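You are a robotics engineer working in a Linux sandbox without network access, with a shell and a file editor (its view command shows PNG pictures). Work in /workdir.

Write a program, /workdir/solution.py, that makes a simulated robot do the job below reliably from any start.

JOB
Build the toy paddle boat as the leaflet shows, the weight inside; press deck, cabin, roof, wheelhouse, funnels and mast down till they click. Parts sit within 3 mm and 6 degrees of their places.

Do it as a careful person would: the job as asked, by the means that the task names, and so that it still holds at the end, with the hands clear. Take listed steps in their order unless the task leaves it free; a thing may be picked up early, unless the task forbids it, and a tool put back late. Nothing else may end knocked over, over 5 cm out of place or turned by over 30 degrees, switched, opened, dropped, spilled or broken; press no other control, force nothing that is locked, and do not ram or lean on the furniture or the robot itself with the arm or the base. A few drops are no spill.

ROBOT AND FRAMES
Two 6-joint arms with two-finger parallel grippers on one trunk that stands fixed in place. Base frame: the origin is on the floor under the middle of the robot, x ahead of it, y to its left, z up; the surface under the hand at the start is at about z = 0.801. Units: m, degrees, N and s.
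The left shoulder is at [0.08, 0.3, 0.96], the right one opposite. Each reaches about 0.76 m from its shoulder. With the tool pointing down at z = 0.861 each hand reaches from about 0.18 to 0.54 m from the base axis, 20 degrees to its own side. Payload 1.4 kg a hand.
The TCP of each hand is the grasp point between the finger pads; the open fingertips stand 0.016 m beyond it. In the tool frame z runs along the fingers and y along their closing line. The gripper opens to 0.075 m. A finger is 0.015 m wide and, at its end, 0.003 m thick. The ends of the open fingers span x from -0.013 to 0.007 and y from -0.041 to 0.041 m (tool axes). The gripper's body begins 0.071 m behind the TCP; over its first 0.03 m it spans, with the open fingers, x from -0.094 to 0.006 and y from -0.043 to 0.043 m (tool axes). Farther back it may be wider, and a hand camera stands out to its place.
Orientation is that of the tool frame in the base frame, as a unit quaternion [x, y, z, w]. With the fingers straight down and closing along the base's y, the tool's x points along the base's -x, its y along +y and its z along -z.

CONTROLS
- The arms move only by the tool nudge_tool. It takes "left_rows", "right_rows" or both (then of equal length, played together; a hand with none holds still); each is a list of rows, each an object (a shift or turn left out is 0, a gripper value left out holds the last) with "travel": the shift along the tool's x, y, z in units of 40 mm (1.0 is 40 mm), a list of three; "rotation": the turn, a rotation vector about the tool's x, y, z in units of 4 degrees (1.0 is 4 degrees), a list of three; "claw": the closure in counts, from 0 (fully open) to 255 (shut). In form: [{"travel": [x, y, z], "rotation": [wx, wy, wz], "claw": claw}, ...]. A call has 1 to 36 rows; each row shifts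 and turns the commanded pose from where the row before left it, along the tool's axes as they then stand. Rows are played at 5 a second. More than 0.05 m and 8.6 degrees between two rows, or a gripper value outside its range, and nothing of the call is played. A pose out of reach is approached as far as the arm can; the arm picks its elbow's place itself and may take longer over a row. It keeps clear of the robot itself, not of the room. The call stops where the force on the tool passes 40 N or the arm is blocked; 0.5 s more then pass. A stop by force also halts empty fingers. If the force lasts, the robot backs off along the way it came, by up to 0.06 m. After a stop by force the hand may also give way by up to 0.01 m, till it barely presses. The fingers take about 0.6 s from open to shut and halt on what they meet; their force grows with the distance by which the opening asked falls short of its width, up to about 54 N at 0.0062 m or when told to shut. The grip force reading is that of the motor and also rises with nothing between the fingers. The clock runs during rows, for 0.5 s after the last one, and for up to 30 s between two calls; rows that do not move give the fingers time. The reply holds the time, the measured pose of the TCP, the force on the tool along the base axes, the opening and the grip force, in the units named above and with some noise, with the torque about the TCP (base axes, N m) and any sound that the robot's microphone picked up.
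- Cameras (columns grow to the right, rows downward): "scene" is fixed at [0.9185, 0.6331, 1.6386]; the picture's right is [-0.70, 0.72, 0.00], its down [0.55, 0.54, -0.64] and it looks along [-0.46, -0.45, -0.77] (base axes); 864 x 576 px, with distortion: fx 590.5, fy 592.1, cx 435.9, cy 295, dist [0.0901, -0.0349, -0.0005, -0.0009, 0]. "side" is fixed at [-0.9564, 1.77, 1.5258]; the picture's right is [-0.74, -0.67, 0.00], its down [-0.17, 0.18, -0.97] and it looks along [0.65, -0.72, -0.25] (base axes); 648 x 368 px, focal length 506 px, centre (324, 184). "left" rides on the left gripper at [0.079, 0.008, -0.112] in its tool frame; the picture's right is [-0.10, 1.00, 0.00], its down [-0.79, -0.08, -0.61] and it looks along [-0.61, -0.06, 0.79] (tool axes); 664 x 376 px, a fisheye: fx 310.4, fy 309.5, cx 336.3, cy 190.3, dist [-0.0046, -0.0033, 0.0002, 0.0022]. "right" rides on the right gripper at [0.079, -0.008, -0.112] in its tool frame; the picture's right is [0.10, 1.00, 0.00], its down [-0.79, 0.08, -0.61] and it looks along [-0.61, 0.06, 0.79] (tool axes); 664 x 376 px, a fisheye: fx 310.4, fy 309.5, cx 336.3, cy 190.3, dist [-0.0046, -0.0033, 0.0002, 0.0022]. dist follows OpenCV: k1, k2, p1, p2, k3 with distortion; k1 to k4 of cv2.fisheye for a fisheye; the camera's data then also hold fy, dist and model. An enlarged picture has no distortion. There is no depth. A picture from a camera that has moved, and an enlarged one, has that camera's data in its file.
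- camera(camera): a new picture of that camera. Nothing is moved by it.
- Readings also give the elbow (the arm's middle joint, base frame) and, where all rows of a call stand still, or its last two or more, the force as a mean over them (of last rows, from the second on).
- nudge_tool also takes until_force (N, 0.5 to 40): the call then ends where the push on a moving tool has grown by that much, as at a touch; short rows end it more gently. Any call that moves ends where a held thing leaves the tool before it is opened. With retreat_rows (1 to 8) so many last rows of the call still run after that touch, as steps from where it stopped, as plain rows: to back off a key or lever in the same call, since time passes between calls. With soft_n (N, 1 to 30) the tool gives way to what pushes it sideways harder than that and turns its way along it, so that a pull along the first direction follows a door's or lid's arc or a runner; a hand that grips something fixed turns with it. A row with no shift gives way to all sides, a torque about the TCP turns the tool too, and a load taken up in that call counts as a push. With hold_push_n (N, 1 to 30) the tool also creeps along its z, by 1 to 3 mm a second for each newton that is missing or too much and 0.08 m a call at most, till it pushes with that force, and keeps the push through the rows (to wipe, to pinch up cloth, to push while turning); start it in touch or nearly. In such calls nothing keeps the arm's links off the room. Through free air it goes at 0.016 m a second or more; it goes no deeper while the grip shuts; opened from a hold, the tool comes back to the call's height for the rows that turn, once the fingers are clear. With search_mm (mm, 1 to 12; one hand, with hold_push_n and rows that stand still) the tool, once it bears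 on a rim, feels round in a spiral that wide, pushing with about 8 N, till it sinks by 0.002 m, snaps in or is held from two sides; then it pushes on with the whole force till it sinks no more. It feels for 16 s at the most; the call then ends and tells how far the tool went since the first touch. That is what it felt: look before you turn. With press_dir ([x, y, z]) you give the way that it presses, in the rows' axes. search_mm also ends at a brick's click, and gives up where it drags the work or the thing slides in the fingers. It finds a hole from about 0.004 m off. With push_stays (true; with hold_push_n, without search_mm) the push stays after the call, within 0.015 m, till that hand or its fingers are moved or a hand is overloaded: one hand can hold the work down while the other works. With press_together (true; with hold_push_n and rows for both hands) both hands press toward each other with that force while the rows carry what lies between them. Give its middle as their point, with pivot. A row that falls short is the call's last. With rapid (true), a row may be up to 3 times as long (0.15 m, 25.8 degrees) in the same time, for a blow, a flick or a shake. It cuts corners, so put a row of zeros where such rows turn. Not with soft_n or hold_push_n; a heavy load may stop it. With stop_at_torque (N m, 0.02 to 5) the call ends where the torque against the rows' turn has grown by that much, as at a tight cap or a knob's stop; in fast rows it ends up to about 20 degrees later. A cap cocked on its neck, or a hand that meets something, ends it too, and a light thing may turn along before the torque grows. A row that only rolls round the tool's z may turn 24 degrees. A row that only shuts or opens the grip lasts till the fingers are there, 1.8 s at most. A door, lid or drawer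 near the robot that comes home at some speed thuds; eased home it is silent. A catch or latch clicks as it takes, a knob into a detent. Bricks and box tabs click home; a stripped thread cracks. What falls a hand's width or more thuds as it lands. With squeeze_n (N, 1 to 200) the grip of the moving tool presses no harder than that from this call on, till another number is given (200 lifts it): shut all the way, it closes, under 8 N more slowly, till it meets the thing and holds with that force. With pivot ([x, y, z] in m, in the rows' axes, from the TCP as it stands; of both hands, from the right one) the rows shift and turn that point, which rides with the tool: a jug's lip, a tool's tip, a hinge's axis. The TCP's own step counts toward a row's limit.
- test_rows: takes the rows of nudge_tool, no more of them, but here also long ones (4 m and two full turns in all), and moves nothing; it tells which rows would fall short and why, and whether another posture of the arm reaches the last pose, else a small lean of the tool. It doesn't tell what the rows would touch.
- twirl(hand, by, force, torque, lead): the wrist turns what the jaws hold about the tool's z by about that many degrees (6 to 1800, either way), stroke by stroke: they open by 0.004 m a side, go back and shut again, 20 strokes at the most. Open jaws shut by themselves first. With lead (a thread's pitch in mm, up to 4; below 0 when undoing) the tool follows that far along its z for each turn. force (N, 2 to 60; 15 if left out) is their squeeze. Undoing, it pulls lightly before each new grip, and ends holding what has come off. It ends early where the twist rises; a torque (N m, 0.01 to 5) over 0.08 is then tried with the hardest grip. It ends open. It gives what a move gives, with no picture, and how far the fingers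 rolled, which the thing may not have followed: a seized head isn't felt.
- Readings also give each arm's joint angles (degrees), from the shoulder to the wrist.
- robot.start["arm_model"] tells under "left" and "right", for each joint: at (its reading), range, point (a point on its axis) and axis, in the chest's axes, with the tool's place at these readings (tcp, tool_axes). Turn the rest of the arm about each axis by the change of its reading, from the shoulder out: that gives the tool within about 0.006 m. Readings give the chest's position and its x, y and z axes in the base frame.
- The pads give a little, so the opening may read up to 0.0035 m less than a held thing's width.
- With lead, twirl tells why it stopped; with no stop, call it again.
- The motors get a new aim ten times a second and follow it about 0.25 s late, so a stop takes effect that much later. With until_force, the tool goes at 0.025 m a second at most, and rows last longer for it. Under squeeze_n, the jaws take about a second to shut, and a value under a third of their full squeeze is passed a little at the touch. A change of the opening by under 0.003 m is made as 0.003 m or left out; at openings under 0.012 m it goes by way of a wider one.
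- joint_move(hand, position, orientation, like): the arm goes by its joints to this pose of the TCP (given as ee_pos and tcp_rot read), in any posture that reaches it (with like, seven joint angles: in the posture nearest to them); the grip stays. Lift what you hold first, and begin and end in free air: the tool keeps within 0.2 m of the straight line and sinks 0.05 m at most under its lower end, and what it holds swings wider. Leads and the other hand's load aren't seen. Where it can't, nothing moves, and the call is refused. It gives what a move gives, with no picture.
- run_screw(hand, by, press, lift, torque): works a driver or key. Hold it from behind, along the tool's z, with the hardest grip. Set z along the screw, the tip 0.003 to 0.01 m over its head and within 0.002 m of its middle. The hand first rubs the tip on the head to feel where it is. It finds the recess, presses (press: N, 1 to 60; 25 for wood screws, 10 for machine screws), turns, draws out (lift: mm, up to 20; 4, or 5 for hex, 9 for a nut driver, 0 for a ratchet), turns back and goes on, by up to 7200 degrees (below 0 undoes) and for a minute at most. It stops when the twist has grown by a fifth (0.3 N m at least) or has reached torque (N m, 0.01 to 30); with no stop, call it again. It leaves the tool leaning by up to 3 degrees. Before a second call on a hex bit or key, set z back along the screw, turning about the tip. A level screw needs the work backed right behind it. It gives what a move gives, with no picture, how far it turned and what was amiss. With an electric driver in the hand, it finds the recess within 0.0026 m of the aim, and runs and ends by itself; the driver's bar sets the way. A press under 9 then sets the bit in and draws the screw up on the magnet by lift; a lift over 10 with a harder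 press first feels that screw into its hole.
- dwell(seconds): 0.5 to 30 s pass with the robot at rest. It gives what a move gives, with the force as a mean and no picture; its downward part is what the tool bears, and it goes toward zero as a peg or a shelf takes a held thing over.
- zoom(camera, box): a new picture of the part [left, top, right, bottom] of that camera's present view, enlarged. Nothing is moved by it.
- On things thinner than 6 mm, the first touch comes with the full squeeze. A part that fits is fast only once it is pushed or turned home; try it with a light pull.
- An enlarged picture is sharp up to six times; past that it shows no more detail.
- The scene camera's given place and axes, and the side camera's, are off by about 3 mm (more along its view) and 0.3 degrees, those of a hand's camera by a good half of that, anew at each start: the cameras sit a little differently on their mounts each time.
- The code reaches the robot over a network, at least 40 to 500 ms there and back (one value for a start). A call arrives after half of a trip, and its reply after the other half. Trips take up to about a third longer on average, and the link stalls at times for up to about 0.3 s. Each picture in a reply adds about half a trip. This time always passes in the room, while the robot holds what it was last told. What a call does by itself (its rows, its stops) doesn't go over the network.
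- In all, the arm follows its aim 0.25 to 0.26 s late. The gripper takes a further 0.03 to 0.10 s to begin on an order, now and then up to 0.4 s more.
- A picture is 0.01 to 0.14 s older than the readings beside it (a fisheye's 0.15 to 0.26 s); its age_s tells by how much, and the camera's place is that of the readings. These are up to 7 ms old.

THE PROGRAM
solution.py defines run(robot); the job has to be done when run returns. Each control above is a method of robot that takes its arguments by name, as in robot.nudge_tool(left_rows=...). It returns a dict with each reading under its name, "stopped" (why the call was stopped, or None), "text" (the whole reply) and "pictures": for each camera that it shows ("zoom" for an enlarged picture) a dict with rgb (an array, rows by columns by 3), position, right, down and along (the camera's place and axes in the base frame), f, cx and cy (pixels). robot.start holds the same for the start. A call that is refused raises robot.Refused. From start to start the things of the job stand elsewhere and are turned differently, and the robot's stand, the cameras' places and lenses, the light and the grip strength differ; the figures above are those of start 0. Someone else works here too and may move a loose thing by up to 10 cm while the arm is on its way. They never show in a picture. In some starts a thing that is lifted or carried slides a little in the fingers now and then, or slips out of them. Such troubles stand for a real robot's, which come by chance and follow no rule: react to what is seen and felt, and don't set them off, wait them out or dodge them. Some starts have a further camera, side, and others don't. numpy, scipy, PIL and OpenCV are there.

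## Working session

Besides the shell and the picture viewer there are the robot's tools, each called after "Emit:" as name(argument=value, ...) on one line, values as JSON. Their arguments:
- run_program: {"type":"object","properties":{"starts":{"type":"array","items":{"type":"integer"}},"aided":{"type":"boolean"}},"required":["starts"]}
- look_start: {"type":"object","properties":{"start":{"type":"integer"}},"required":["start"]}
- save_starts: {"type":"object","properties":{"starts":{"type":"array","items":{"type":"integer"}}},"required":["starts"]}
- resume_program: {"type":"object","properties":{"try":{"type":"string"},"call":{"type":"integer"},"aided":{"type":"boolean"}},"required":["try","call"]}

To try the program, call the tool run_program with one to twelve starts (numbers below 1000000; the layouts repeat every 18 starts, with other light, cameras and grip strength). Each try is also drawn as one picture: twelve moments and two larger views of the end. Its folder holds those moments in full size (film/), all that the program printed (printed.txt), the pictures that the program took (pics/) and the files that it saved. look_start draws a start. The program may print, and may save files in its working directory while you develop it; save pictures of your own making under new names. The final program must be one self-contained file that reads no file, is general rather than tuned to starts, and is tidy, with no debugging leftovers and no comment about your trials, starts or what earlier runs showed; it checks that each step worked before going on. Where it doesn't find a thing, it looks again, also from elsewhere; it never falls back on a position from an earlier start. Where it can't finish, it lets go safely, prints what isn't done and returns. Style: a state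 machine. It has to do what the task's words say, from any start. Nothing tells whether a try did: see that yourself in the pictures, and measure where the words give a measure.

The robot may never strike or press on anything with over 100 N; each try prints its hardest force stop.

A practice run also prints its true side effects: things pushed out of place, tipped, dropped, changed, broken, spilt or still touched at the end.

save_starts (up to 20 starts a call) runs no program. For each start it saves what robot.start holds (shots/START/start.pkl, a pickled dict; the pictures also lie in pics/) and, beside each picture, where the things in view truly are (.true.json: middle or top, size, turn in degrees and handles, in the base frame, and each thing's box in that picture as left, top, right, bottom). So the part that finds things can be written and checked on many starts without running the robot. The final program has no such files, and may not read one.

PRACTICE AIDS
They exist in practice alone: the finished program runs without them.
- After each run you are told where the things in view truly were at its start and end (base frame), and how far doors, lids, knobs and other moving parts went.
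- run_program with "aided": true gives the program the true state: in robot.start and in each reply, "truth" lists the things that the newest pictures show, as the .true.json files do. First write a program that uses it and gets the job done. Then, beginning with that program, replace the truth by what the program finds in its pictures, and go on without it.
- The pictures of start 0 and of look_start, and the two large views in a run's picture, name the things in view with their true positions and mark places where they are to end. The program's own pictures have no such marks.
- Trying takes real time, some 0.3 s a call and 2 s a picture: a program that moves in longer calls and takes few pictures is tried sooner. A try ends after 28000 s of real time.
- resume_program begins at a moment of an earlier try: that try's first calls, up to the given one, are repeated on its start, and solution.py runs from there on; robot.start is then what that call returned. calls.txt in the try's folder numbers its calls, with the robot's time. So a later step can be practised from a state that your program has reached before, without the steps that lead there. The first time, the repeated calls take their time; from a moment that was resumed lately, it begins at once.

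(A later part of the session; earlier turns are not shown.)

```bash
cd /workdir && cat src/k_world.py src/m_rig.py
```

```text
from j_arm import *  # build: drop


# ----------------------------------------------------------------------------
# What the robot knows of its work place
# ----------------------------------------------------------------------------

SURE, DOUBTFUL, LIKELY, ABSENT, HINT = 0.55, 0.42, 0.33, 0.25, 0.2
EASIEST_FIRST = [HULL, DECK, ROOF, WHEEL, CABIN, WHEELHOUSE, FUNNEL, RING, MAST, FLAG, WEIGHT]


class World:
    def __init__(self, start):
        self.belief = Belief()
        self.arms = [Arm(name, self.belief, start) for name in SIDE]
        self.board = Frame(np.eye(4), shape=board_shape())
        self.fixtures = [Frame(np.eye(4), self.board, shape) for shape in fixture_shapes()]
        self.backdrop = Frame(np.eye(4), self.board, backdrop_shape())
        self.hull = Part(HULL)
        self.parts = [self.hull]
        for kind, support, seat in LEAFLET:
            self.parts.append(Part(kind, next(part for part in self.parts if part.kind is support), seat))
        self.album = []

    @property
    def has_board(self):
        return self.board in self.belief.slots

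    def knows(self, part):
        return not isinstance(part.lineage()[-1], Part)

    @property
    def known(self):
        return [part for part in self.parts if self.knows(part)]

    @property
    def loose(self):
        """The known parts that are not yet built in; the hull is always among them."""
        return [part for part in self.known if not part.done]

    @property
    def missing(self):
        return [part for kind in EASIEST_FIRST for part in self.parts if part.kind is kind and part.parent is None]

    @property
    def holder(self):
        return next((arm for arm in self.arms if arm.held), None)

    def with_riders(self, part):
        return [body for body in self.parts if part in body.lineage()]

    def kind_of(self, part):
        """What the part is like with all that sits on it."""
        return joined_kind(self.with_riders(part)) if self.with_riders(part)[1:] else part.kind

    def other(self, arm):
        return self.arms[arm is self.arms[0]]

    def place(self, part, where, parent, sigma):
        part.put(where, parent)
        self.belief.reset(part, sigma)

    def view(self, arm, picture):
        arm.read_picture(picture)
        TR["arm"] = arm.name  # dev
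        other = self.other(arm)
        return View(picture, arm.camera, [arm.hand, *arm.fingers, other.hand, *other.fingers, *other.links(other.q)])

    def gauge_camera(self, arm, view):
        """Find how the camera sits on its mount from where it shows its own fingers."""
        fit(self.belief, [view], arm.fingers, [])
        trace_look(self, [view], []); trace("mount", mmdeg(difference(arm.camera.local, arm.mount)))  # dev

    def locate_board(self, views):
        where = find_board(views, self.board)
        if where is not None:
            self.board.local = where
            self.belief.reset(self.board, spread([15, 25, 10], [0.01, 0.01, 3]))
            self.update(views)
        return self.has_board

    def unsettle(self, part):
        self.belief.loosen(part, spread([5, 5, 1.5], [3, 3, 10]) if part.parent is self.board else spread(4, 9))

    def forget(self, part):
        if all(arm.held is not part for arm in self.arms):
            part.put(part.pose, None)

    def fit(self, views):
        bodies = [self.board, *self.known]
        return fit(self.belief, views, bodies, bodies)

    def arms_amiss(self, edges, least):
        """The arms whose camera shows several things where they shouldn't be, and fewer where they should."""
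        amiss = []
        for arm in self.arms:
            seen = [outline for outline in edges if outline.view.frame is arm.camera and arm.hand not in outline.body.lineage()]
            things = [edges_of(part, seen) for part in self.loose] + [[outline] for outline in seen if outline.body is self.board]
            wrong = [agreement(thing) < least for thing in things if sum(outline.border.sum() for outline in thing) > 15]
            if sum(wrong) > max(1, len(wrong) / 2):
                amiss.append(arm)
        return amiss

    def parts_amiss(self, edges, least):
        """The parts that don't show as they should. The less there is to see of one, the worse that has to be."""
        seen = {part: min(showing(edges_of(part, edges)) / 50, 1) for part in self.loose}
        return [part for part in self.loose if seen[part] > 0.5 and agreement(edges_of(part, edges)) < least * seen[part]]

    def update(self, views):
        """Bring arms, board and known parts into line with new views; returns the outlines.

        Where nothing shows as it should, the arm gets more freedom. A part that doesn't show as it should gets
        more freedom, and if that doesn't help it is looked for anew.
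        """
        for arm in self.arms:
            arm.predict()
        self.belief.loosen(self.board, spread([0.4, 0.4, 0.02], [0, 0, 0.05]))
        for part in self.known:
            self.belief.loosen(part, spread([0.6, 0.6, 0.1], [0.1, 0.1, 0.6]) if part.parent is self.board else spread(0.12, 0.2))
        before, edges = self.belief.save(), self.fit(views)
        for find, least, remedy in ((self.arms_amiss, DOUBTFUL, Arm.unsettle), (self.parts_amiss, DOUBTFUL, self.unsettle),
                                    (self.parts_amiss, ABSENT, self.forget)):
            if amiss := find(edges, least):
                trace("   amiss", [p.name if p in self.arms else (nm(p), round(agreement(edges_of(p, edges)), 2)) for p in amiss])  # dev
                self.belief.restore(before)
                for each in amiss:
                    remedy(each)
                before, edges = self.belief.save(), self.fit(views)
        trace_look(self, views, edges)  # dev
        self.album = self.album[-6:] + [view.freeze(self.board) for view in views]
        return edges

    def all_but(self, part):
        return [self.board, *self.fixtures, *[body for body in self.known if part not in body.lineage()]]

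    def reconsider(self, part, views, others):
        """Try the part in these other poses, and turned to its lookalike; keep one that suits the views clearly better."""
        others, bodies = [*others, *part.kind.lookalikes(part.pose)], self.all_but(part)
        if others:
            for view in views:
                view.mask(self.board, [])
            kept, *tried = (examine(part.kind, views, where, bodies, spread(2.5, 4)) for where in (part.pose, *others))
            best = max(tried, key=lambda sighting: sighting.edges)
            trace("  apart", nm(part), "%.2f %.2f" % (kept.edges, best.edges), len(others))  # dev
            if best.edges > max(kept.edges + 0.03, DOUBTFUL):
                self.place(part, best.pose, part.parent, best.sigma)

    def spot(self, part, views, least):
        """Look for a loose part in the views, and take note of it if it shows well enough."""
        return self.note(part, find_loose(self.kind_of(part), views, self.board, self.all_but(part)), least)

    def spot_aboard(self, part, views, least):
        """Look for a part on the boat. It may cover so much of the hull that this was taken for gone."""
        if not self.knows(self.hull):
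            self.place(self.hull, self.hull.pose, self.board, LYING)
        return self.note(part, find_aboard(part, views, self.board, self.all_but(part), self.with_riders(self.hull)), least)

    def note(self, part, sightings, least):
        sighting = max(sightings, key=lambda sighting: sighting.quality, default=None)
        trace("  spot", nm(part), sighting and ("%.2f" % sighting.quality, (inverse(self.board.pose) @ sighting.pose)[:3, 3] / MM, sighting.pose[2, :3]))  # dev
        if sighting is None or sighting.quality < least:
            return None
        self.place(part, part.kind.nearest(sighting.pose, part.pose), self.board, sighting.sigma)
        return sighting
from l_plan import *  # build: drop


# ----------------------------------------------------------------------------
# Moving the arms and taking pictures
# ----------------------------------------------------------------------------

ROW_TRAVEL, ROW_TURN, MOST_ROWS = 0.04, 4 * DEG, 36
SQUEEZE, PUSHES, MOST_TRIM = 40, (9, 15, 20, 25, 30, 34), spread([8, 8, 12], 1.5)


class Setback(Exception):
    """A move or a step did not come out as it should."""


def lookout(arm, outwards=-8):
    """A high posture from which the hand's camera has the counter in view."""
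    return np.radians([outwards * SIDE[arm.name], 8, 72, 85, 0, 0])


def rows_through(arm, aims):
    """The rows that take the command through these postures, rounded as the robot plays them, and where they leave it."""
    rows, sent = [], arm.sent
    for target in forward(arm.name, aims)[0]:
        for step in straight(sent, target, 0.045):
            change = inverse(sent) @ step
            shift, angles = (change[:3, 3] / MM).round(1) * MM, (turn_vector(change[:3, :3]) / DEG).round(1) * DEG
            rows.append({"travel": (shift / ROW_TRAVEL).tolist(), "rotation": (angles / ROW_TURN).tolist()})
            sent = sent @ pose(turn(angles), shift)
    return rows, sent


class Rig:
    def __init__(self, robot, world):
        self.robot, self.world = robot, world
        self.snapped = self.popped = False

    def send(self, arm, rows, **options):
        cut_short = False
        for first in range(0, len(rows), MOST_ROWS):
            try:
                reply = self.robot.nudge_tool(**{f"{arm.name}_rows": rows[first:first + MOST_ROWS]}, **options)
            except self.robot.Refused:
                arm.halt()
                raise
            for each in self.world.arms:
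                each.read(reply)
            heard = str(reply.get("heard"))
            snapped, popped = "snap" in heard or "click" in heard, "pop" in heard
            self.snapped, self.popped = self.snapped or snapped, popped or self.popped and not snapped
            cut_short |= "short by" in reply["text"]
            if reply["stopped"]:
                arm.halt()
                raise Setback(f"the {arm.name} arm was {reply['stopped']}")
        if cut_short:
            arm.halt()

    def listen(self):
        """From now on, note whether a part snaps home, and whether one pops loose after that."""
        self.snapped = self.popped = False

    def command(self, arm, aims, **options):
        """Send the arm's command through these postures, and let the arm come to rest."""
        aims = np.clip(aims, JOINT_LOW, JOINT_HIGH)
        (rows, arm.sent), arm.aim = rows_through(arm, aims), aims[-1]
        self.send(arm, rows + [{}], **options)

    def allows(self, arm, aims):
        return "short by" not in self.robot.test_rows(**{f"{arm.name}_rows": rows_through(arm, aims)[0]})["text"]

    def follow(self, arm, way):
        arm.target, arm.trim = way[-1], np.zeros(6)
        self.command(arm, way)

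    def lead(self, arm, tools):
        """Take the tool through these poses, leading it by the arm's trim."""
        way = arm.nearest_joints(tools)
        arm.target = way[-1]
        self.command(arm, arm.nearest_joints(nudged(arm.tool(way), arm.trim)))
        trace("      move", arm.name, len(way), "miss", mmdeg(difference(arm.tool(arm.q), tools[-1])), "trim", mmdeg(arm.trim), "F", arm.force)  # dev

    def slide(self, arm, tool, pitch=0.008):
        """Take the tool straight to a pose, by so many metres a row."""
        self.lead(arm, straight(arm.tool(arm.target), tool, pitch))

    def ease(self, arm, tool):
        """A step through free air. The joints trail alike while they keep going one way, so the lag is the next trim."""
        self.slide(arm, tool, 0.003)
        lag = difference(*forward(arm.name, [arm.aim, arm.q])[0])
        arm.trim = np.clip(0.2 * arm.trim + 0.8 * lag, -MOST_TRIM, MOST_TRIM)

    def settle(self, arm, tool):
        """Lead the tool on while it stays short of a pose; returns the step that is left, in the tool's axes."""
        for tries_left in (2, 1, 0):
            miss = difference(inverse(arm.hand.pose) @ tool, np.eye(4))
            if not tries_left or miss[2] < 1.3 * MM and length(miss[:2]) < 2.2 * MM:
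                return miss
            self.ease(arm, tool)

    def feel_in(self, arm, tool, twist):
        """Take the tool down to a pose; where what it holds catches on a rim, stir and twist till it sinks. Tells whether it did."""
        self.slide(arm, tool, 0.0025)
        held, phases = arm.held.local, np.arange(1, 11) * 36 * DEG
        for radius in (1.8 * MM, 2.8 * MM, 3.8 * MM, None):
            miss = (arm.hand.pose - tool)[:3, 3]
            if miss[2] < 3 * MM or not radius:
                return miss[2] < 3 * MM
            trace("  stir", miss / MM, arm.force)  # dev
            arm.trim[:3] -= np.r_[0.7 * miss[:2], 2 * MM]
            shifts = np.vstack([level(circle(radius, sides=9), 0), np.zeros(3)])
            self.lead(arm, nudged(tool @ held, np.c_[shifts, Z * twist * np.sin(phases)[:, None]]) @ inverse(held))

    def lower(self, arm, tool):
        """Take the tool down to a pose, leading it on while it stays short; returns how far above the pose it ends."""
        for lead in (4 * MM, 3 * MM, 0):
            self.slide(arm, tool, 0.0025)
            above = (arm.hand.pose - tool)[2, 3]
            if above < 1.5 * MM:
                break
            arm.trim[2] -= min(above, lead)
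        return above

    def withdraw(self, arm, tool):
        """Take the tool up to a pose; on the way up it trails lower than on the way down."""
        arm.trim = spread([0, 0, 5], 0)
        self.slide(arm, tool)

    def push_down(self, arm):
        """Press down, harder by steps, till it clicks. The soft joints are wound up so as not to push sideways."""
        relaxed, top = arm.aim, arm.hand.pose[:3, 3]
        for force in PUSHES:
            lead = wind_up(arm.name, arm.q + arm.errors)
            force = min(force, MOST_WIND_UP / abs(lead).max())
            aims = np.linspace(arm.aim, np.clip(arm.q + force * lead, JOINT_LOW, JOINT_HIGH), 4)[1:]
            if self.snapped or not self.allows(arm, aims):
                break
            self.command(arm, aims, squeeze_n=max(SQUEEZE, 2 * force))
            trace("      pushed %.0f" % force, arm.force, (arm.hand.pose[:3, 3] - top) / MM, "lead %.0f" % (force * abs(lead).max() / DEG))  # dev
            if force not in PUSHES or length(arm.hand.pose[:3, 3] - top) > (8 + 0.6 * force) * MM:
                break
        self.command(arm, np.linspace(arm.aim, relaxed, 6)[1:])

    def set_opening(self, arm, opening):
        if abs(arm.width - opening) > 2 * MM:
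            self.send(arm, [{"claw": round(255 * (1 - opening / OPEN))}], squeeze_n=SQUEEZE)
            trace("      opening", opening / MM, arm.width / MM)  # dev
        if arm.width < opening - 5 * MM:
            self.send(arm, [{}] * 3)

    def release(self, arm, opening):
        """Let go. Where something stops the fingers, they open just a little, and all the way once they are above it."""
        held = arm.width
        self.set_opening(arm, opening)
        if arm.width < opening - 5 * MM:
            self.set_opening(arm, 0)
            self.set_opening(arm, held + 3 * MM)
            self.withdraw(arm, shifted(arm.hand.pose, Z * 6 * MM))
            self.set_opening(arm, opening)
        if arm.width < held + 2 * MM:
            raise Setback(f"the {arm.name} hand does not open")

    def unload(self, arm):
        """Lower what the hand holds till it rests on something, and let go of it."""
        for _ in range(60):
            goal = shifted(arm.tool(arm.target), -Z * 6 * MM)
            self.slide(arm, goal)
            if (arm.hand.pose - goal)[2, 3] > 5 * MM:
                break
        self.set_opening(arm, min(arm.width + 0.012, OPEN))
        part, arm.held = arm.held, None
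        self.world.place(part, part.pose, self.world.board, spread(5, 10))
        self.withdraw(arm, shifted(arm.hand.pose, Z * 0.05))

    def travel(self, arm, goal):
        """Take the arm to a posture by a free way; the other arm makes room if it has to."""
        room, other = Room(self.world, arm), self.world.other(arm)
        way, shortfall = route(room, goal)
        if shortfall or arm.held is self.world.hull or room.arm_gap(goal) < min(0.05, room.arm_gap(goal, False)):
            self.park(other)
            way, shortfall = route(Room(self.world, arm), goal)
        trace("    travel", arm.name, goal / DEG, "shortfall %.1f" % (shortfall / MM))  # dev
        if shortfall > 8 * MM:
            raise Setback(f"there is no free way for the {arm.name} arm")
        self.follow(arm, way)

    def park(self, arm):
        if abs(arm.q - lookout(arm, 30)).max() > 5 * DEG:
            self.follow(arm, route(Room(self.world, arm), lookout(arm, 30))[0])

    def snap(self, arm, point, radius):
        picture = self.robot.zoom(camera=arm.name, box=arm.box_round(point, radius))["pictures"]["zoom"]
        return self.world.view(arm, picture)

    def look(self, arms, point, radius):
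        return self.world.update([self.snap(arm, point, radius) for arm in arms])

    def aim_camera(self, arm, point, radius, distances, elevations, but=(), unlike=()):
        """Bring the hand's camera where it has a ball in view, from another side than the given eyes; False if it can't."""
        world, room, other = self.world, Room(self.world, arm), self.world.other(arm)
        postures, eyes = viewpoints(room, point, distances, elevations)
        screens = [other.hand, *other.fingers, *other.links(other.q), *[part for part in world.known if part not in but]]
        hidden = np.mean([cast(spot, eyes - spot, screens)[0] < 1 for spot in point + radius * directions(10)], 0)
        costs = 4 * hidden + 0.25 * abs(postures - arm.q).max(1) + 3 * np.linalg.norm(eyes - point, axis=1)
        costs += 60 * np.maximum(np.minimum(0.055, room.arm_gap(postures, False)) - room.arm_gap(postures), 0)
        for eye in unlike:
            costs += 1.5 * (unit(eyes - point) @ unit(eye - point)) ** 2
        free = (postures[k] for k in np.argsort(costs)[:150] if room.gap(postures[k]) > 0.02)
        for posture in itertools.islice(free, 4):
            way, shortfall = route(room, posture)
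            if not shortfall:
                trace("    aim", arm.name, posture / DEG, "of", len(postures))  # dev
                self.follow(arm, way)
                return True
        trace("    NO VIEWPOINT", arm.name, len(postures))  # dev
        return False
```

Emit:
run_program(starts=[54,55,56,58,59,60,61,62,63,64,65,68], aided=true)

```text
start 54: the program ran to its end; ended at 726 s after 470 calls; force stops 0; side effects: none; picture: runs/025_start54/film.png
truly, at the start (base frame, m): boat hull middle [0.585, 0.085, 0.843], turned -88.0 degrees; metal weight middle [0.526, 0.256, 0.826], turned 23.0 degrees; paddle wheel middle [0.46, 0.157, 0.837], turned 20.0 degrees; green flag middle [0.414, 0.38, 0.824], turned -102.0 degrees; life ring middle [0.421, 0.017, 0.82], turned -149.0 degrees; boat deck middle [0.527, 0.455, 0.825], turned -60.0 degrees; boat cabin middle [0.509, -0.131, 0.832], turned 155.0 degrees; cabin roof middle [0.607, -0.282, 0.829], turned -87.0 degrees; boat wheelhouse middle [0.453, -0.046, 0.83], turned -53.0 degrees; orange funnel middle [0.547, -0.195, 0.825], turned 138.0 degrees; orange funnel middle [0.458, -0.365, 0.825], turned 21.0 degrees; boat mast middle [0.505, -0.347, 0.856], turned -87.0 degrees; spare toothbrush head middle [0.676, 0.303, 0.845], turned -87.0 degrees; spare toothbrush head middle [0.674, 0.333, 0.845], turned -87.0 degrees; tweezers middle [0.68, 0.409, 0.81], turned -7.0 degrees; boat work board middle [0.525, 0.024, 0.816], turned -87.0 degrees
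truly, at the end (base frame, m): boat hull middle [0.441, 0.137, 0.843], turned -86.0 degrees; metal weight middle [0.442, 0.125, 0.85], turned 94.0 degrees; paddle wheel middle [0.433, 0.235, 0.853], turned 94.0 degrees; green flag middle [0.447, 0.051, 0.927], turned -85.0 degrees; life ring middle [0.437, 0.186, 0.861], turned -94.0 degrees; boat deck middle [0.442, 0.116, 0.861], turned -86.0 degrees; boat cabin middle [0.442, 0.125, 0.874], turned -86.0 degrees; cabin roof middle [0.442, 0.125, 0.897], turned -87.0 degrees; boat wheelhouse middle [0.443, 0.105, 0.911], turned 3.0 degrees; orange funnel middle [0.425, 0.149, 0.918], turned 161.0 degrees; orange funnel middle [0.455, 0.151, 0.918], turned 125.0 degrees; boat mast middle [0.446, 0.061, 0.897], turned 80.0 degrees; pacifier middle [0.674, 0.518, 0.83], turned -87.0 degrees; spare toothbrush head middle [0.674, 0.333, 0.845], turned -87.0 degrees; tweezers middle [0.68, 0.409, 0.81], turned -7.0 degrees; spare toothbrush head middle [0.676, 0.303, 0.845], turned -87.0 degrees
truly, parts that move: dabber dish slides from 0 (shut) to 4 (open) mm: -0 at the start, -0 to -0 on the way, -0 at the end; nail care drawer slides from 0 (shut) to 425 (open) mm: 0 at the start, 0 to 0 on the way, 0 at the end; makeup drawer slides from 0 (shut) to 425 (open) mm: 0 at the start, 0 to 0 on the way, 0 at the end
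The boat is built.

start 55: the program ran to its end; ended at 810 s after 470 calls; force stops 0; side effects: none; picture: runs/025_start55/film.png
truly, at the start (base frame, m): boat hull middle [0.462, -0.049, 0.832], turned -96.0 degrees; metal weight middle [0.531, -0.082, 0.816], turned 88.0 degrees; paddle wheel middle [0.461, 0.172, 0.827], turned -128.0 degrees; green flag middle [0.618, 0.191, 0.806], turned 3.0 degrees; life ring middle [0.377, -0.124, 0.81], turned 31.0 degrees; boat deck middle [0.516, 0.384, 0.814], turned 126.0 degrees; boat cabin middle [0.498, -0.216, 0.822], turned 22.0 degrees; cabin roof middle [0.353, -0.485, 0.816], turned 177.0 degrees; boat wheelhouse middle [0.365, -0.32, 0.82], turned -117.0 degrees; orange funnel middle [0.431, -0.373, 0.814], turned 76.0 degrees; orange funnel middle [0.563, -0.381, 0.806], turned -14.0 degrees; boat mast middle [0.377, -0.414, 0.845], turned -96.0 degrees; boat work board middle [0.457, -0.051, 0.805], turned -96.0 degrees; dabber dish middle [0.601, -0.353, 0.887], slid to -0.0 (shut 0.0, open 0.004); spare toothbrush head middle [0.654, 0.23, 0.835], turned -96.0 degrees; spare toothbrush head middle [0.651, 0.2, 0.835], turned -96.0 degrees
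truly, at the end (base frame, m): boat hull middle [0.456, -0.049, 0.832], turned -96.0 degrees; metal weight middle [0.455, -0.061, 0.84], turned 84.0 degrees; paddle wheel middle [0.465, 0.048, 0.843], turned -96.0 degrees; green flag middle [0.448, -0.135, 0.917], turned -95.0 degrees; life ring middle [0.462, -0.001, 0.851], turned 48.0 degrees; boat deck middle [0.454, -0.07, 0.851], turned -96.0 degrees; boat cabin middle [0.455, -0.061, 0.863], turned 84.0 degrees; cabin roof middle [0.455, -0.061, 0.886], turned -96.0 degrees; boat wheelhouse middle [0.453, -0.081, 0.9], turned 175.0 degrees; orange funnel middle [0.472, -0.038, 0.907], turned 171.0 degrees; orange funnel middle [0.443, -0.035, 0.907], turned 51.0 degrees; boat mast middle [0.448, -0.125, 0.887], turned -96.0 degrees; dabber dish middle [0.601, -0.353, 0.887], slid to -0.0 (shut 0.0, open 0.004); gel pot lid middle [0.589, -0.462, 0.824], turned -96.0 degrees; first false fingernail middle [0.581, -0.53, 0.817], turned -96.0 degrees; second false fingernail middle [0.58, -0.546, 0.817], turned -96.0 degrees
truly, parts that move: dabber dish slides from 0 (shut) to 4 (open) mm: -0 at the start, -0 to -0 on the way, -0 at the end; nail care drawer slides from 0 (shut) to 425 (open) mm: 0 at the start, 0 to 0 on the way, 0 at the end; makeup drawer slides from 0 (shut) to 425 (open) mm: 0 at the start, 0 to 0 on the way, 0 at the end
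The boat is built.

start 56: the program ran to its end; ended at 689 s after 430 calls; force stops 0; side effects: none; picture: runs/025_start56/film.png
truly, at the start (base frame, m): boat hull middle [0.305, -0.184, 0.83], turned 104.0 degrees; metal weight middle [0.309, 0.282, 0.813], turned -29.0 degrees; paddle wheel middle [0.257, -0.014, 0.824], turned 136.0 degrees; green flag middle [0.455, 0.166, 0.803], turned -104.0 degrees; life ring middle [0.395, -0.178, 0.807], turned -87.0 degrees; boat deck middle [0.385, 0.146, 0.812], turned -86.0 degrees; boat cabin middle [0.456, -0.541, 0.819], turned -120.0 degrees; cabin roof middle [0.381, -0.443, 0.816], turned -177.0 degrees; boat wheelhouse middle [0.363, -0.555, 0.817], turned 80.0 degrees; orange funnel middle [0.477, -0.365, 0.811], turned 123.0 degrees; orange funnel middle [0.382, -0.345, 0.811], turned -105.0 degrees; boat mast middle [0.333, -0.51, 0.843], turned -86.0 degrees; pacifier middle [0.498, 0.373, 0.817], turned -87.0 degrees; spare toothbrush head middle [0.499, 0.188, 0.832], turned -87.0 degrees; tweezers middle [0.504, 0.264, 0.797], turned -7.0 degrees; spare toothbrush head middle [0.501, 0.158, 0.832], turned -87.0 degrees
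truly, at the end (base frame, m): boat hull middle [0.303, -0.183, 0.83], turned 103.0 degrees; metal weight middle [0.301, -0.172, 0.837], turned 104.0 degrees; paddle wheel middle [0.325, -0.278, 0.84], turned 104.0 degrees; green flag middle [0.284, -0.099, 0.914], turned 103.0 degrees; life ring middle [0.314, -0.231, 0.848], turned 6.0 degrees; boat deck middle [0.299, -0.163, 0.848], turned 104.0 degrees; boat cabin middle [0.301, -0.172, 0.86], turned -77.0 degrees; cabin roof middle [0.301, -0.172, 0.883], turned 104.0 degrees; boat wheelhouse middle [0.296, -0.152, 0.898], turned -166.0 degrees; orange funnel middle [0.321, -0.193, 0.905], turned 113.0 degrees; orange funnel middle [0.292, -0.2, 0.905], turned -105.0 degrees; boat mast middle [0.286, -0.11, 0.884], turned 93.0 degrees; dabber dish middle [0.544, -0.395, 0.884], slid to -0.0 (shut 0.0, open 0.004); dental retainer middle [0.507, 0.466, 0.8], turned -67.0 degrees; pacifier middle [0.498, 0.373, 0.817], turned -87.0 degrees; polish remover dabber middle [0.544, -0.395, 0.836], turned -87.0 degrees
truly, parts that move: dabber dish slides from 0 (shut) to 4 (open) mm: -0 at the start, -0 to -0 on the way, -0 at the end; nail care drawer slides from 0 (shut) to 425 (open) mm: 0 at the start, 0 to 0 on the way, 0 at the end
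Setback: the right arm was stopped in row 35 (right hand): the held thing left the tool; the commanded pose is now the measured one
The boat is built.

start 58: the program ran to its end; ended at 656 s after 417 calls; force stops 0; side effects: none; picture: runs/025_start58/film.png
truly, at the start (base frame, m): boat hull middle [0.415, -0.04, 0.83], turned -88.0 degrees; metal weight middle [0.356, 0.322, 0.814], turned -172.0 degrees; paddle wheel middle [0.347, 0.182, 0.825], turned -83.0 degrees; green flag middle [0.304, 0.119, 0.811], turned -169.0 degrees; life ring middle [0.506, -0.082, 0.808], turned 93.0 degrees; boat deck middle [0.447, 0.187, 0.812], turned -83.0 degrees; boat cabin middle [0.486, -0.279, 0.82], turned 172.0 degrees; cabin roof middle [0.513, -0.434, 0.817], turned -140.0 degrees; boat wheelhouse middle [0.319, -0.058, 0.818], turned 75.0 degrees; orange funnel middle [0.388, -0.446, 0.812], turned 37.0 degrees; orange funnel middle [0.436, -0.504, 0.812], turned 11.0 degrees; boat mast middle [0.432, -0.471, 0.843], turned -83.0 degrees; spare toothbrush head middle [0.555, 0.219, 0.833], turned -83.0 degrees; pacifier middle [0.542, 0.404, 0.818], turned -83.0 degrees; spare toothbrush head middle [0.558, 0.189, 0.833], turned -83.0 degrees; tweezers middle [0.556, 0.295, 0.798], turned -3.0 degrees
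truly, at the end (base frame, m): boat hull middle [0.411, -0.044, 0.83], turned -89.0 degrees; metal weight middle [0.411, -0.056, 0.838], turned 90.0 degrees; paddle wheel middle [0.411, 0.054, 0.841], turned -90.0 degrees; green flag middle [0.412, -0.131, 0.914], turned -89.0 degrees; life ring middle [0.41, 0.005, 0.849], turned 113.0 degrees; boat deck middle [0.411, -0.065, 0.848], turned -89.0 degrees; boat cabin middle [0.411, -0.056, 0.861], turned -90.0 degrees; cabin roof middle [0.411, -0.056, 0.884], turned -90.0 degrees; boat wheelhouse middle [0.411, -0.076, 0.898], turned 91.0 degrees; orange funnel middle [0.396, -0.031, 0.905], turned 163.0 degrees; orange funnel middle [0.426, -0.031, 0.905], turned 128.0 degrees; boat mast middle [0.412, -0.12, 0.884], turned -86.0 degrees; pacifier middle [0.542, 0.404, 0.818], turned -83.0 degrees; dental retainer middle [0.545, 0.496, 0.8], turned -63.0 degrees; dabber dish middle [0.636, -0.361, 0.885], slid to -0.0 (shut 0.0, open 0.004); bangle middle [0.548, 0.606, 0.801], turned -83.0 degrees
truly, parts that move: dabber dish slides from 0 (shut) to 4 (open) mm: -0 at the start, -0 to -0 on the way, -0 at the end; nail care drawer slides from 0 (shut) to 425 (open) mm: 0 at the start, 0 to 0 on the way, 0 at the end; roller set switch turns from -11 (shut) to 11 (open) degrees: -11 at the start, -11 to -11 on the way, -11 at the end; makeup drawer slides from 0 (shut) to 425 (open) mm: 0 at the start, 0 to 0 on the way, 0 at the end
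The boat is built.

start 59: the program ran to its end; ended at 722 s after 459 calls; force stops 0; side effects: none; picture: runs/025_start59/film.png
truly, at the start (base frame, m): boat hull middle [0.347, -0.153, 0.833], turned -57.0 degrees; metal weight middle [0.321, 0.093, 0.816], turned 52.0 degrees; paddle wheel middle [0.327, 0.156, 0.827], turned -93.0 degrees; green flag middle [0.385, 0.278, 0.814], turned 51.0 degrees; life ring middle [0.396, 0.008, 0.81], turned -173.0 degrees; boat deck middle [0.426, 0.144, 0.815], turned -93.0 degrees; boat cabin middle [0.394, -0.352, 0.822], turned -48.0 degrees; cabin roof middle [0.362, -0.539, 0.819], turned -102.0 degrees; boat wheelhouse middle [0.31, 0.003, 0.82], turned -115.0 degrees; orange funnel middle [0.251, -0.435, 0.815], turned -70.0 degrees; orange funnel middle [0.263, -0.517, 0.815], turned 4.0 degrees; boat mast middle [0.298, -0.502, 0.846], turned -93.0 degrees; dabber dish middle [0.518, -0.428, 0.888], slid to -0.0 (shut 0.0, open 0.004); pacifier middle [0.558, 0.341, 0.82], turned -93.0 degrees; polish remover dabber middle [0.518, -0.428, 0.839], turned -93.0 degrees; tweezers middle [0.552, 0.232, 0.8], turned -13.0 degrees
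truly, at the end (base frame, m): boat hull middle [0.343, -0.207, 0.833], turned -57.0 degrees; metal weight middle [0.349, -0.217, 0.84], turned 123.0 degrees; paddle wheel middle [0.289, -0.124, 0.843], turned -57.0 degrees; green flag middle [0.389, -0.279, 0.917], turned -58.0 degrees; life ring middle [0.317, -0.166, 0.851], turned -169.0 degrees; boat deck middle [0.354, -0.224, 0.851], turned -57.0 degrees; boat cabin middle [0.349, -0.217, 0.864], turned 123.0 degrees; cabin roof middle [0.349, -0.217, 0.887], turned -57.0 degrees; boat wheelhouse middle [0.36, -0.234, 0.901], turned 33.0 degrees; orange funnel middle [0.323, -0.204, 0.908], turned -130.0 degrees; orange funnel middle [0.348, -0.188, 0.908], turned 177.0 degrees; boat mast middle [0.384, -0.271, 0.887], turned 98.0 degrees; dabber dish middle [0.518, -0.428, 0.888], slid to -0.0 (shut 0.0, open 0.004); polish remover dabber middle [0.518, -0.428, 0.839], turned -93.0 degrees; gel pot lid middle [0.512, -0.538, 0.824], turned -93.0 degrees; gel polish pot middle [0.512, -0.538, 0.808], turned -93.0 degrees
truly, parts that move: dabber dish slides from 0 (shut) to 4 (open) mm: -0 at the start, -0 to -0 on the way, -0 at the end; nail care drawer slides from 0 (shut) to 425 (open) mm: 0 at the start, 0 to 0 on the way, 0 at the end; makeup drawer slides from 0 (shut) to 425 (open) mm: 0 at the start, 0 to 0 on the way, 0 at the end
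Setback: the boat is not where it was
The boat is built.

start 60: the program ran to its end; ended at 805 s after 472 calls; force stops 0; side effects: none; picture: runs/025_start60/film.png
truly, at the start (base frame, m): boat hull middle [0.446, -0.027, 0.837], turned -96.0 degrees; metal weight middle [0.39, 0.135, 0.821], turned 61.0 degrees; paddle wheel middle [0.428, 0.263, 0.832], turned -96.0 degrees; green flag middle [0.545, 0.092, 0.818], turned -23.0 degrees; life ring middle [0.361, 0.075, 0.815], turned -137.0 degrees; boat deck middle [0.527, 0.245, 0.819], turned -96.0 degrees; boat cabin middle [0.309, -0.409, 0.827], turned -98.0 degrees; cabin roof middle [0.38, -0.246, 0.824], turned -127.0 degrees; boat wheelhouse middle [0.36, -0.022, 0.825], turned -151.0 degrees; orange funnel middle [0.506, -0.083, 0.819], turned 132.0 degrees; orange funnel middle [0.542, -0.428, 0.811], turned -178.0 degrees; boat mast middle [0.36, -0.392, 0.85], turned -96.0 degrees; dabber dish middle [0.584, -0.331, 0.892], slid to -0.0 (shut 0.0, open 0.004); polish remover dabber middle [0.584, -0.331, 0.843], turned -96.0 degrees; gel pot lid middle [0.571, -0.441, 0.828], turned -96.0 degrees; gel polish pot middle [0.571, -0.441, 0.813], turned -96.0 degrees
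truly, at the end (base frame, m): boat hull middle [0.445, -0.025, 0.837], turned -97.0 degrees; metal weight middle [0.444, -0.037, 0.845], turned 83.0 degrees; paddle wheel middle [0.458, 0.072, 0.848], turned -97.0 degrees; green flag middle [0.435, -0.111, 0.921], turned -96.0 degrees; life ring middle [0.451, 0.023, 0.856], turned 14.0 degrees; boat deck middle [0.442, -0.046, 0.855], turned -97.0 degrees; boat cabin middle [0.443, -0.037, 0.868], turned 83.0 degrees; cabin roof middle [0.443, -0.037, 0.891], turned -96.0 degrees; boat wheelhouse middle [0.441, -0.057, 0.905], turned -97.0 degrees; orange funnel middle [0.461, -0.014, 0.912], turned 159.0 degrees; orange funnel middle [0.431, -0.01, 0.912], turned -122.0 degrees; boat mast middle [0.436, -0.1, 0.891], turned -77.0 degrees; dabber dish middle [0.584, -0.331, 0.892], slid to -0.0 (shut 0.0, open 0.004); gel pot lid middle [0.572, -0.441, 0.828], turned -96.0 degrees; first false fingernail middle [0.564, -0.508, 0.821], turned -96.0 degrees; second false fingernail middle [0.562, -0.524, 0.821], turned -96.0 degrees
truly, parts that move: dabber dish slides from 0 (shut) to 4 (open) mm: -0 at the start, -0 to -0 on the way, -0 at the end; nail care drawer slides from 0 (shut) to 425 (open) mm: 0 at the start, 0 to 0 on the way, 0 at the end
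Setback: the left arm was stopped in row 5 (left hand): the held thing left the tool; the commanded pose is now the measured one
Setback: the right arm was stopped in row 6 (right hand): the held thing left the tool; the commanded pose is now the measured one
The boat is built.

start 61: the program ran to its end; ended at 728 s after 467 calls; force stops 0; side effects: none; picture: runs/025_start61/film.png
truly, at the start (base frame, m): boat hull middle [0.545, -0.077, 0.838], turned -72.0 degrees; metal weight middle [0.423, -0.064, 0.822], turned -102.0 degrees; paddle wheel middle [0.413, 0.226, 0.833], turned -168.0 degrees; green flag middle [0.416, 0.326, 0.819], turned -99.0 degrees; life ring middle [0.421, 0.032, 0.816], turned -166.0 degrees; boat deck middle [0.532, 0.222, 0.82], turned -82.0 degrees; boat cabin middle [0.545, -0.251, 0.828], turned 4.0 degrees; cabin roof middle [0.582, -0.381, 0.825], turned -88.0 degrees; boat wheelhouse middle [0.432, -0.139, 0.826], turned -30.0 degrees; orange funnel middle [0.485, -0.342, 0.82], turned -69.0 degrees; orange funnel middle [0.54, -0.469, 0.82], turned 169.0 degrees; boat mast middle [0.479, -0.444, 0.851], turned -88.0 degrees; boat work board middle [0.508, -0.073, 0.811], turned -88.0 degrees; spare toothbrush head middle [0.666, 0.232, 0.841], turned -88.0 degrees; tweezers middle [0.674, 0.308, 0.806], turned -8.0 degrees; spare toothbrush head middle [0.667, 0.202, 0.841], turned -88.0 degrees
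truly, at the end (base frame, m): boat hull middle [0.515, -0.135, 0.838], turned -118.0 degrees; metal weight middle [0.509, -0.146, 0.846], turned -118.0 degrees; paddle wheel middle [0.561, -0.049, 0.849], turned -118.0 degrees; green flag middle [0.474, -0.211, 0.922], turned -119.0 degrees; life ring middle [0.537, -0.092, 0.857], turned 25.0 degrees; boat deck middle [0.505, -0.154, 0.856], turned -118.0 degrees; boat cabin middle [0.509, -0.146, 0.869], turned 62.0 degrees; cabin roof middle [0.509, -0.146, 0.892], turned -118.0 degrees; boat wheelhouse middle [0.5, -0.163, 0.906], turned 62.0 degrees; orange funnel middle [0.508, -0.117, 0.913], turned 155.0 degrees; orange funnel middle [0.534, -0.131, 0.913], turned -92.0 degrees; boat mast middle [0.479, -0.202, 0.892], turned -102.0 degrees; dabber dish middle [0.692, -0.352, 0.893], slid to -0.0 (shut 0.0, open 0.004); pacifier middle [0.67, 0.417, 0.826], turned -88.0 degrees; gel pot lid middle [0.696, -0.462, 0.83], turned -88.0 degrees; polish remover dabber middle [0.692, -0.352, 0.844], turned -88.0 degrees
truly, parts that move: dabber dish slides from 0 (shut) to 4 (open) mm: -0 at the start, -0 to -0 on the way, -0 at the end; nail care drawer slides from 0 (shut) to 425 (open) mm: 0 at the start, 0 to 0 on the way, 0 at the end; makeup drawer slides from 0 (shut) to 425 (open) mm: 0 at the start, 0 to 0 on the way, 0 at the end
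The boat is built.

start 62: the program ran to its end; ended at 801 s after 496 calls; force stops 0; side effects: none; picture: runs/025_start62/film.png
truly, at the start (base frame, m): boat hull middle [0.543, -0.086, 0.834], turned 80.0 degrees; metal weight middle [0.496, 0.072, 0.818], turned -11.0 degrees; paddle wheel middle [0.43, 0.001, 0.829], turned -154.0 degrees; green flag middle [0.513, 0.345, 0.815], turned 17.0 degrees; life ring middle [0.489, 0.272, 0.812], turned 28.0 degrees; boat deck middle [0.598, 0.276, 0.816], turned -87.0 degrees; boat cabin middle [0.574, -0.258, 0.824], turned -93.0 degrees; cabin roof middle [0.555, -0.447, 0.821], turned 115.0 degrees; boat wheelhouse middle [0.47, -0.496, 0.822], turned -66.0 degrees; orange funnel middle [0.415, -0.295, 0.816], turned 83.0 degrees; orange funnel middle [0.421, -0.125, 0.816], turned -23.0 degrees; boat mast middle [0.46, -0.438, 0.847], turned -93.0 degrees; boat work board middle [0.517, -0.071, 0.807], turned -93.0 degrees; dabber dish middle [0.68, -0.363, 0.889], slid to -0.0 (shut 0.0, open 0.004); polish remover dabber middle [0.68, -0.363, 0.84], turned -93.0 degrees; spare toothbrush head middle [0.697, 0.221, 0.837], turned -93.0 degrees
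truly, at the end (base frame, m): boat hull middle [0.511, -0.159, 0.834], turned 57.0 degrees; metal weight middle [0.518, -0.149, 0.842], turned -123.0 degrees; paddle wheel middle [0.457, -0.24, 0.845], turned -123.0 degrees; green flag middle [0.559, -0.087, 0.918], turned 56.0 degrees; life ring middle [0.485, -0.2, 0.853], turned 45.0 degrees; boat deck middle [0.523, -0.141, 0.852], turned 56.0 degrees; boat cabin middle [0.518, -0.149, 0.865], turned -124.0 degrees; cabin roof middle [0.518, -0.149, 0.888], turned 57.0 degrees; boat wheelhouse middle [0.529, -0.132, 0.902], turned -33.0 degrees; orange funnel middle [0.492, -0.162, 0.909], turned 128.0 degrees; orange funnel middle [0.517, -0.178, 0.909], turned 26.0 degrees; boat mast middle [0.553, -0.095, 0.888], turned 39.0 degrees; dabber dish middle [0.68, -0.363, 0.889], slid to -0.0 (shut 0.0, open 0.004); gel pot lid middle [0.675, -0.473, 0.826], turned -93.0 degrees; polish remover dabber middle [0.68, -0.363, 0.84], turned -93.0 degrees; first false fingernail middle [0.672, -0.541, 0.819], turned -93.0 degrees
truly, parts that move: dabber dish slides from 0 (shut) to 4 (open) mm: -0 at the start, -0 to -0 on the way, -0 at the end; nail care drawer slides from 0 (shut) to 425 (open) mm: 0 at the start, 0 to 0 on the way, 0 at the end; makeup drawer slides from 0 (shut) to 425 (open) mm: 0 at the start, 0 to 0 on the way, 0 at the end
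The boat is built.

start 63: the program ran to its end; ended at 695 s after 471 calls; force stops 0; side effects: none; picture: runs/025_start63/film.png
truly, at the start (base frame, m): boat hull middle [0.494, -0.173, 0.826], turned -95.0 degrees; metal weight middle [0.436, -0.035, 0.81], turned -79.0 degrees; paddle wheel middle [0.545, 0.265, 0.817], turned 168.0 degrees; green flag middle [0.473, 0.054, 0.807], turned -54.0 degrees; life ring middle [0.418, 0.178, 0.804], turned -141.0 degrees; boat deck middle [0.57, 0.1, 0.808], turned -95.0 degrees; boat cabin middle [0.521, -0.325, 0.816], turned -10.0 degrees; cabin roof middle [0.546, -0.461, 0.813], turned -96.0 degrees; boat wheelhouse middle [0.419, -0.462, 0.814], turned 146.0 degrees; orange funnel middle [0.477, -0.561, 0.808], turned 164.0 degrees; orange funnel middle [0.473, -0.38, 0.808], turned -14.0 degrees; boat mast middle [0.414, -0.539, 0.839], turned -95.0 degrees; boat work board middle [0.489, -0.175, 0.799], turned -95.0 degrees; dabber dish middle [0.637, -0.475, 0.881], slid to -0.0 (shut 0.0, open 0.004)
truly, at the end (base frame, m): boat hull middle [0.49, -0.175, 0.826], turned -95.0 degrees; metal weight middle [0.488, -0.186, 0.834], turned 85.0 degrees; paddle wheel middle [0.5, -0.078, 0.837], turned 84.0 degrees; green flag middle [0.481, -0.26, 0.91], turned -95.0 degrees; life ring middle [0.494, -0.126, 0.845], turned -107.0 degrees; boat deck middle [0.488, -0.196, 0.844], turned -96.0 degrees; boat cabin middle [0.489, -0.187, 0.857], turned 84.0 degrees; cabin roof middle [0.489, -0.187, 0.88], turned -96.0 degrees; boat wheelhouse middle [0.487, -0.207, 0.894], turned 84.0 degrees; orange funnel middle [0.476, -0.161, 0.901], turned 153.0 degrees; orange funnel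 middle [0.506, -0.163, 0.901], turned 129.0 degrees; boat mast middle [0.483, -0.251, 0.88], turned -96.0 degrees; dabber dish middle [0.637, -0.475, 0.881], slid to -0.0 (shut 0.0, open 0.004); polish remover dabber middle [0.637, -0.475, 0.832], turned -95.0 degrees; gel pot lid middle [0.626, -0.584, 0.817], turned -95.0 degrees; gel polish pot middle [0.626, -0.584, 0.802], turned -95.0 degrees
truly, parts that move: dabber dish slides from 0 (shut) to 4 (open) mm: -0 at the start, -0 to -0 on the way, -0 at the end; nail care drawer slides from 0 (shut) to 425 (open) mm: 0 at the start, 0 to 0 on the way, 0 at the end; makeup drawer slides from 0 (shut) to 425 (open) mm: 0 at the start, 0 to 0 on the way, 0 at the end
The boat is built.

start 64: the program ran to its end; ended at 614 s after 415 calls; force stops 0; side effects: none; picture: runs/025_start64/film.png
truly, at the start (base frame, m): boat hull middle [0.366, -0.069, 0.832], turned -107.0 degrees; metal weight middle [0.355, 0.223, 0.815], turned 150.0 degrees; paddle wheel middle [0.29, 0.301, 0.826], turned 151.0 degrees; green flag middle [0.339, 0.335, 0.801], turned -167.0 degrees; life ring middle [0.476, -0.094, 0.809], turned 15.0 degrees; boat deck middle [0.437, 0.177, 0.814], turned -87.0 degrees; boat cabin middle [0.453, -0.303, 0.821], turned -133.0 degrees; cabin roof middle [0.478, -0.434, 0.818], turned 137.0 degrees; boat wheelhouse middle [0.499, -0.519, 0.819], turned -74.0 degrees; orange funnel middle [0.47, -0.051, 0.814], turned 105.0 degrees; orange funnel middle [0.357, -0.243, 0.814], turned -166.0 degrees; boat mast middle [0.372, -0.477, 0.845], turned -87.0 degrees; tweezers middle [0.554, 0.277, 0.799], turned -7.0 degrees; pacifier middle [0.549, 0.387, 0.819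], turned -87.0 degrees; spare toothbrush head middle [0.547, 0.201, 0.834], turned -87.0 degrees; dabber dish middle [0.584, -0.382, 0.886], slid to -0.0 (shut 0.0, open 0.004)
truly, at the end (base frame, m): boat hull middle [0.365, -0.065, 0.832], turned -107.0 degrees; metal weight middle [0.362, -0.076, 0.839], turned -107.0 degrees; paddle wheel middle [0.394, 0.028, 0.842], turned 72.0 degrees; green flag middle [0.34, -0.147, 0.916], turned -107.0 degrees; life ring middle [0.38, -0.018, 0.85], turned -130.0 degrees; boat deck middle [0.359, -0.085, 0.85], turned -107.0 degrees; boat cabin middle [0.362, -0.076, 0.862], turned -107.0 degrees; cabin roof middle [0.362, -0.076, 0.885], turned -107.0 degrees; boat wheelhouse middle [0.356, -0.095, 0.9], turned -107.0 degrees; orange funnel middle [0.355, -0.048, 0.907], turned 131.0 degrees; orange funnel middle [0.384, -0.057, 0.907], turned 156.0 degrees; boat mast middle [0.343, -0.137, 0.886], turned -30.0 degrees; dabber dish middle [0.584, -0.382, 0.886], slid to -0.0 (shut 0.0, open 0.004); pacifier middle [0.549, 0.387, 0.819], turned -87.0 degrees; dental retainer middle [0.559, 0.479, 0.802], turned -67.0 degrees; polish remover dabber middle [0.584, -0.382, 0.838], turned -87.0 degrees
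truly, parts that move: dabber dish slides from 0 (shut) to 4 (open) mm: -0 at the start, -0 to -0 on the way, -0 at the end; nail care drawer slides from 0 (shut) to 425 (open) mm: 0 at the start, 0 to 0 on the way, 0 at the end; makeup drawer slides from 0 (shut) to 425 (open) mm: 0 at the start, 0 to 0 on the way, 0 at the end
The boat is built.

start 65: the program ran to its end; ended at 632 s after 394 calls; force stops 0; side effects: none; picture: runs/025_start65/film.png
truly, at the start (base frame, m): boat hull middle [0.473, -0.093, 0.827], turned -92.0 degrees; metal weight middle [0.436, 0.317, 0.81], turned -155.0 degrees; paddle wheel middle [0.428, 0.128, 0.821], turned -91.0 degrees; green flag middle [0.371, 0.074, 0.808], turned -84.0 degrees; life ring middle [0.394, -0.005, 0.804], turned 53.0 degrees; boat deck middle [0.53, 0.185, 0.809], turned -92.0 degrees; boat cabin middle [0.497, -0.402, 0.816], turned -92.0 degrees; cabin roof middle [0.396, -0.363, 0.813], turned -78.0 degrees; boat wheelhouse middle [0.468, -0.246, 0.814], turned -25.0 degrees; orange funnel middle [0.46, -0.541, 0.805], turned 94.0 degrees; orange funnel middle [0.566, -0.172, 0.809], turned -63.0 degrees; boat mast middle [0.418, -0.463, 0.84], turned -92.0 degrees; dabber dish middle [0.636, -0.384, 0.881], slid to -0.0 (shut 0.0, open 0.004); spare toothbrush head middle [0.641, 0.201, 0.829], turned -92.0 degrees; polish remover dabber middle [0.636, -0.384, 0.833], turned -92.0 degrees; spare toothbrush head middle [0.641, 0.171, 0.829], turned -92.0 degrees
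truly, at the end (base frame, m): boat hull middle [0.469, -0.096, 0.827], turned -92.0 degrees; metal weight middle [0.469, -0.108, 0.834], turned 88.0 degrees; paddle wheel middle [0.472, 0.002, 0.837], turned -92.0 degrees; green flag middle [0.467, -0.182, 0.911], turned -91.0 degrees; life ring middle [0.471, -0.048, 0.845], turned -146.0 degrees; boat deck middle [0.468, -0.117, 0.845], turned -92.0 degrees; boat cabin middle [0.469, -0.108, 0.857], turned -92.0 degrees; cabin roof middle [0.469, -0.108, 0.88], turned -92.0 degrees; boat wheelhouse middle [0.468, -0.128, 0.895], turned 88.0 degrees; orange funnel middle [0.454, -0.082, 0.902], turned -42.0 degrees; orange funnel middle [0.484, -0.083, 0.902], turned 152.0 degrees; boat mast middle [0.467, -0.172, 0.881], turned -84.0 degrees; dabber dish middle [0.636, -0.384, 0.881], slid to -0.0 (shut 0.0, open 0.004); polish remover dabber middle [0.636, -0.384, 0.833], turned -92.0 degrees; gel pot lid middle [0.633, -0.494, 0.818], turned -92.0 degrees; gel polish pot middle [0.633, -0.494, 0.802], turned -92.0 degrees
truly, parts that move: dabber dish slides from 0 (shut) to 4 (open) mm: -0 at the start, -0 to -0 on the way, -0 at the end; nail care drawer slides from 0 (shut) to 425 (open) mm: 0 at the start, 0 to 0 on the way, 0 at the end; wax warmer dial turns from 0 (shut) to 140 (open) degrees: 0 at the start, 0 to 0 on the way, 0 at the end
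The boat is built.

start 68: the program ran to its end; ended at 720 s after 473 calls; force stops 0; side effects: none; picture: runs/025_start68/film.png
truly, at the start (base frame, m): boat hull middle [0.399, 0.025, 0.844], turned -88.0 degrees; metal weight middle [0.309, 0.087, 0.827], turned 156.0 degrees; paddle wheel middle [0.302, 0.269, 0.838], turned 67.0 degrees; green flag middle [0.307, 0.161, 0.825], turned 38.0 degrees; life ring middle [0.304, 0.44, 0.821], turned -166.0 degrees; boat deck middle [0.444, 0.373, 0.826], turned 92.0 degrees; boat cabin middle [0.331, -0.144, 0.833], turned 158.0 degrees; cabin roof middle [0.441, -0.257, 0.83], turned -120.0 degrees; boat wheelhouse middle [0.306, -0.259, 0.831], turned 32.0 degrees; orange funnel middle [0.28, 0.035, 0.825], turned 165.0 degrees; orange funnel middle [0.345, -0.311, 0.826], turned 153.0 degrees; boat mast middle [0.369, -0.349, 0.857], turned -88.0 degrees; spare toothbrush head middle [0.549, 0.299, 0.846], turned -88.0 degrees; spare toothbrush head middle [0.547, 0.329, 0.846], turned -88.0 degrees; dabber dish middle [0.582, -0.255, 0.898], slid to -0.0 (shut 0.0, open 0.004); polish remover dabber middle [0.582, -0.255, 0.85], turned -88.0 degrees
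truly, at the end (base frame, m): boat hull middle [0.404, 0.021, 0.844], turned -87.0 degrees; metal weight middle [0.404, 0.01, 0.851], turned 93.0 degrees; paddle wheel middle [0.4, 0.119, 0.854], turned 93.0 degrees; green flag middle [0.408, -0.065, 0.928], turned -87.0 degrees; life ring middle [0.402, 0.071, 0.862], turned 40.0 degrees; boat deck middle [0.405, 0.0, 0.862], turned -87.0 degrees; boat cabin middle [0.404, 0.009, 0.874], turned -87.0 degrees; cabin roof middle [0.404, 0.009, 0.897], turned -87.0 degrees; boat wheelhouse middle [0.405, -0.011, 0.912], turned 93.0 degrees; orange funnel middle [0.418, 0.035, 0.919], turned 166.0 degrees; orange funnel middle [0.388, 0.033, 0.919], turned 164.0 degrees; boat mast middle [0.407, -0.055, 0.898], turned -89.0 degrees; pacifier middle [0.55, 0.514, 0.831], turned -88.0 degrees; spare toothbrush head middle [0.547, 0.329, 0.846], turned -88.0 degrees; tweezers middle [0.554, 0.405, 0.811], turned -8.0 degrees; spare toothbrush head middle [0.549, 0.299, 0.846], turned -88.0 degrees
truly, parts that move: dabber dish slides from 0 (shut) to 4 (open) mm: -0 at the start, -0 to -0 on the way, -0 at the end; nail care drawer slides from 0 (shut) to 425 (open) mm: 0 at the start, 0 to 0 on the way, 0 at the end; makeup drawer slides from 0 (shut) to 425 (open) mm: 0 at the start, 0 to 0 on the way, 0 at the end
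The boat is built.
```

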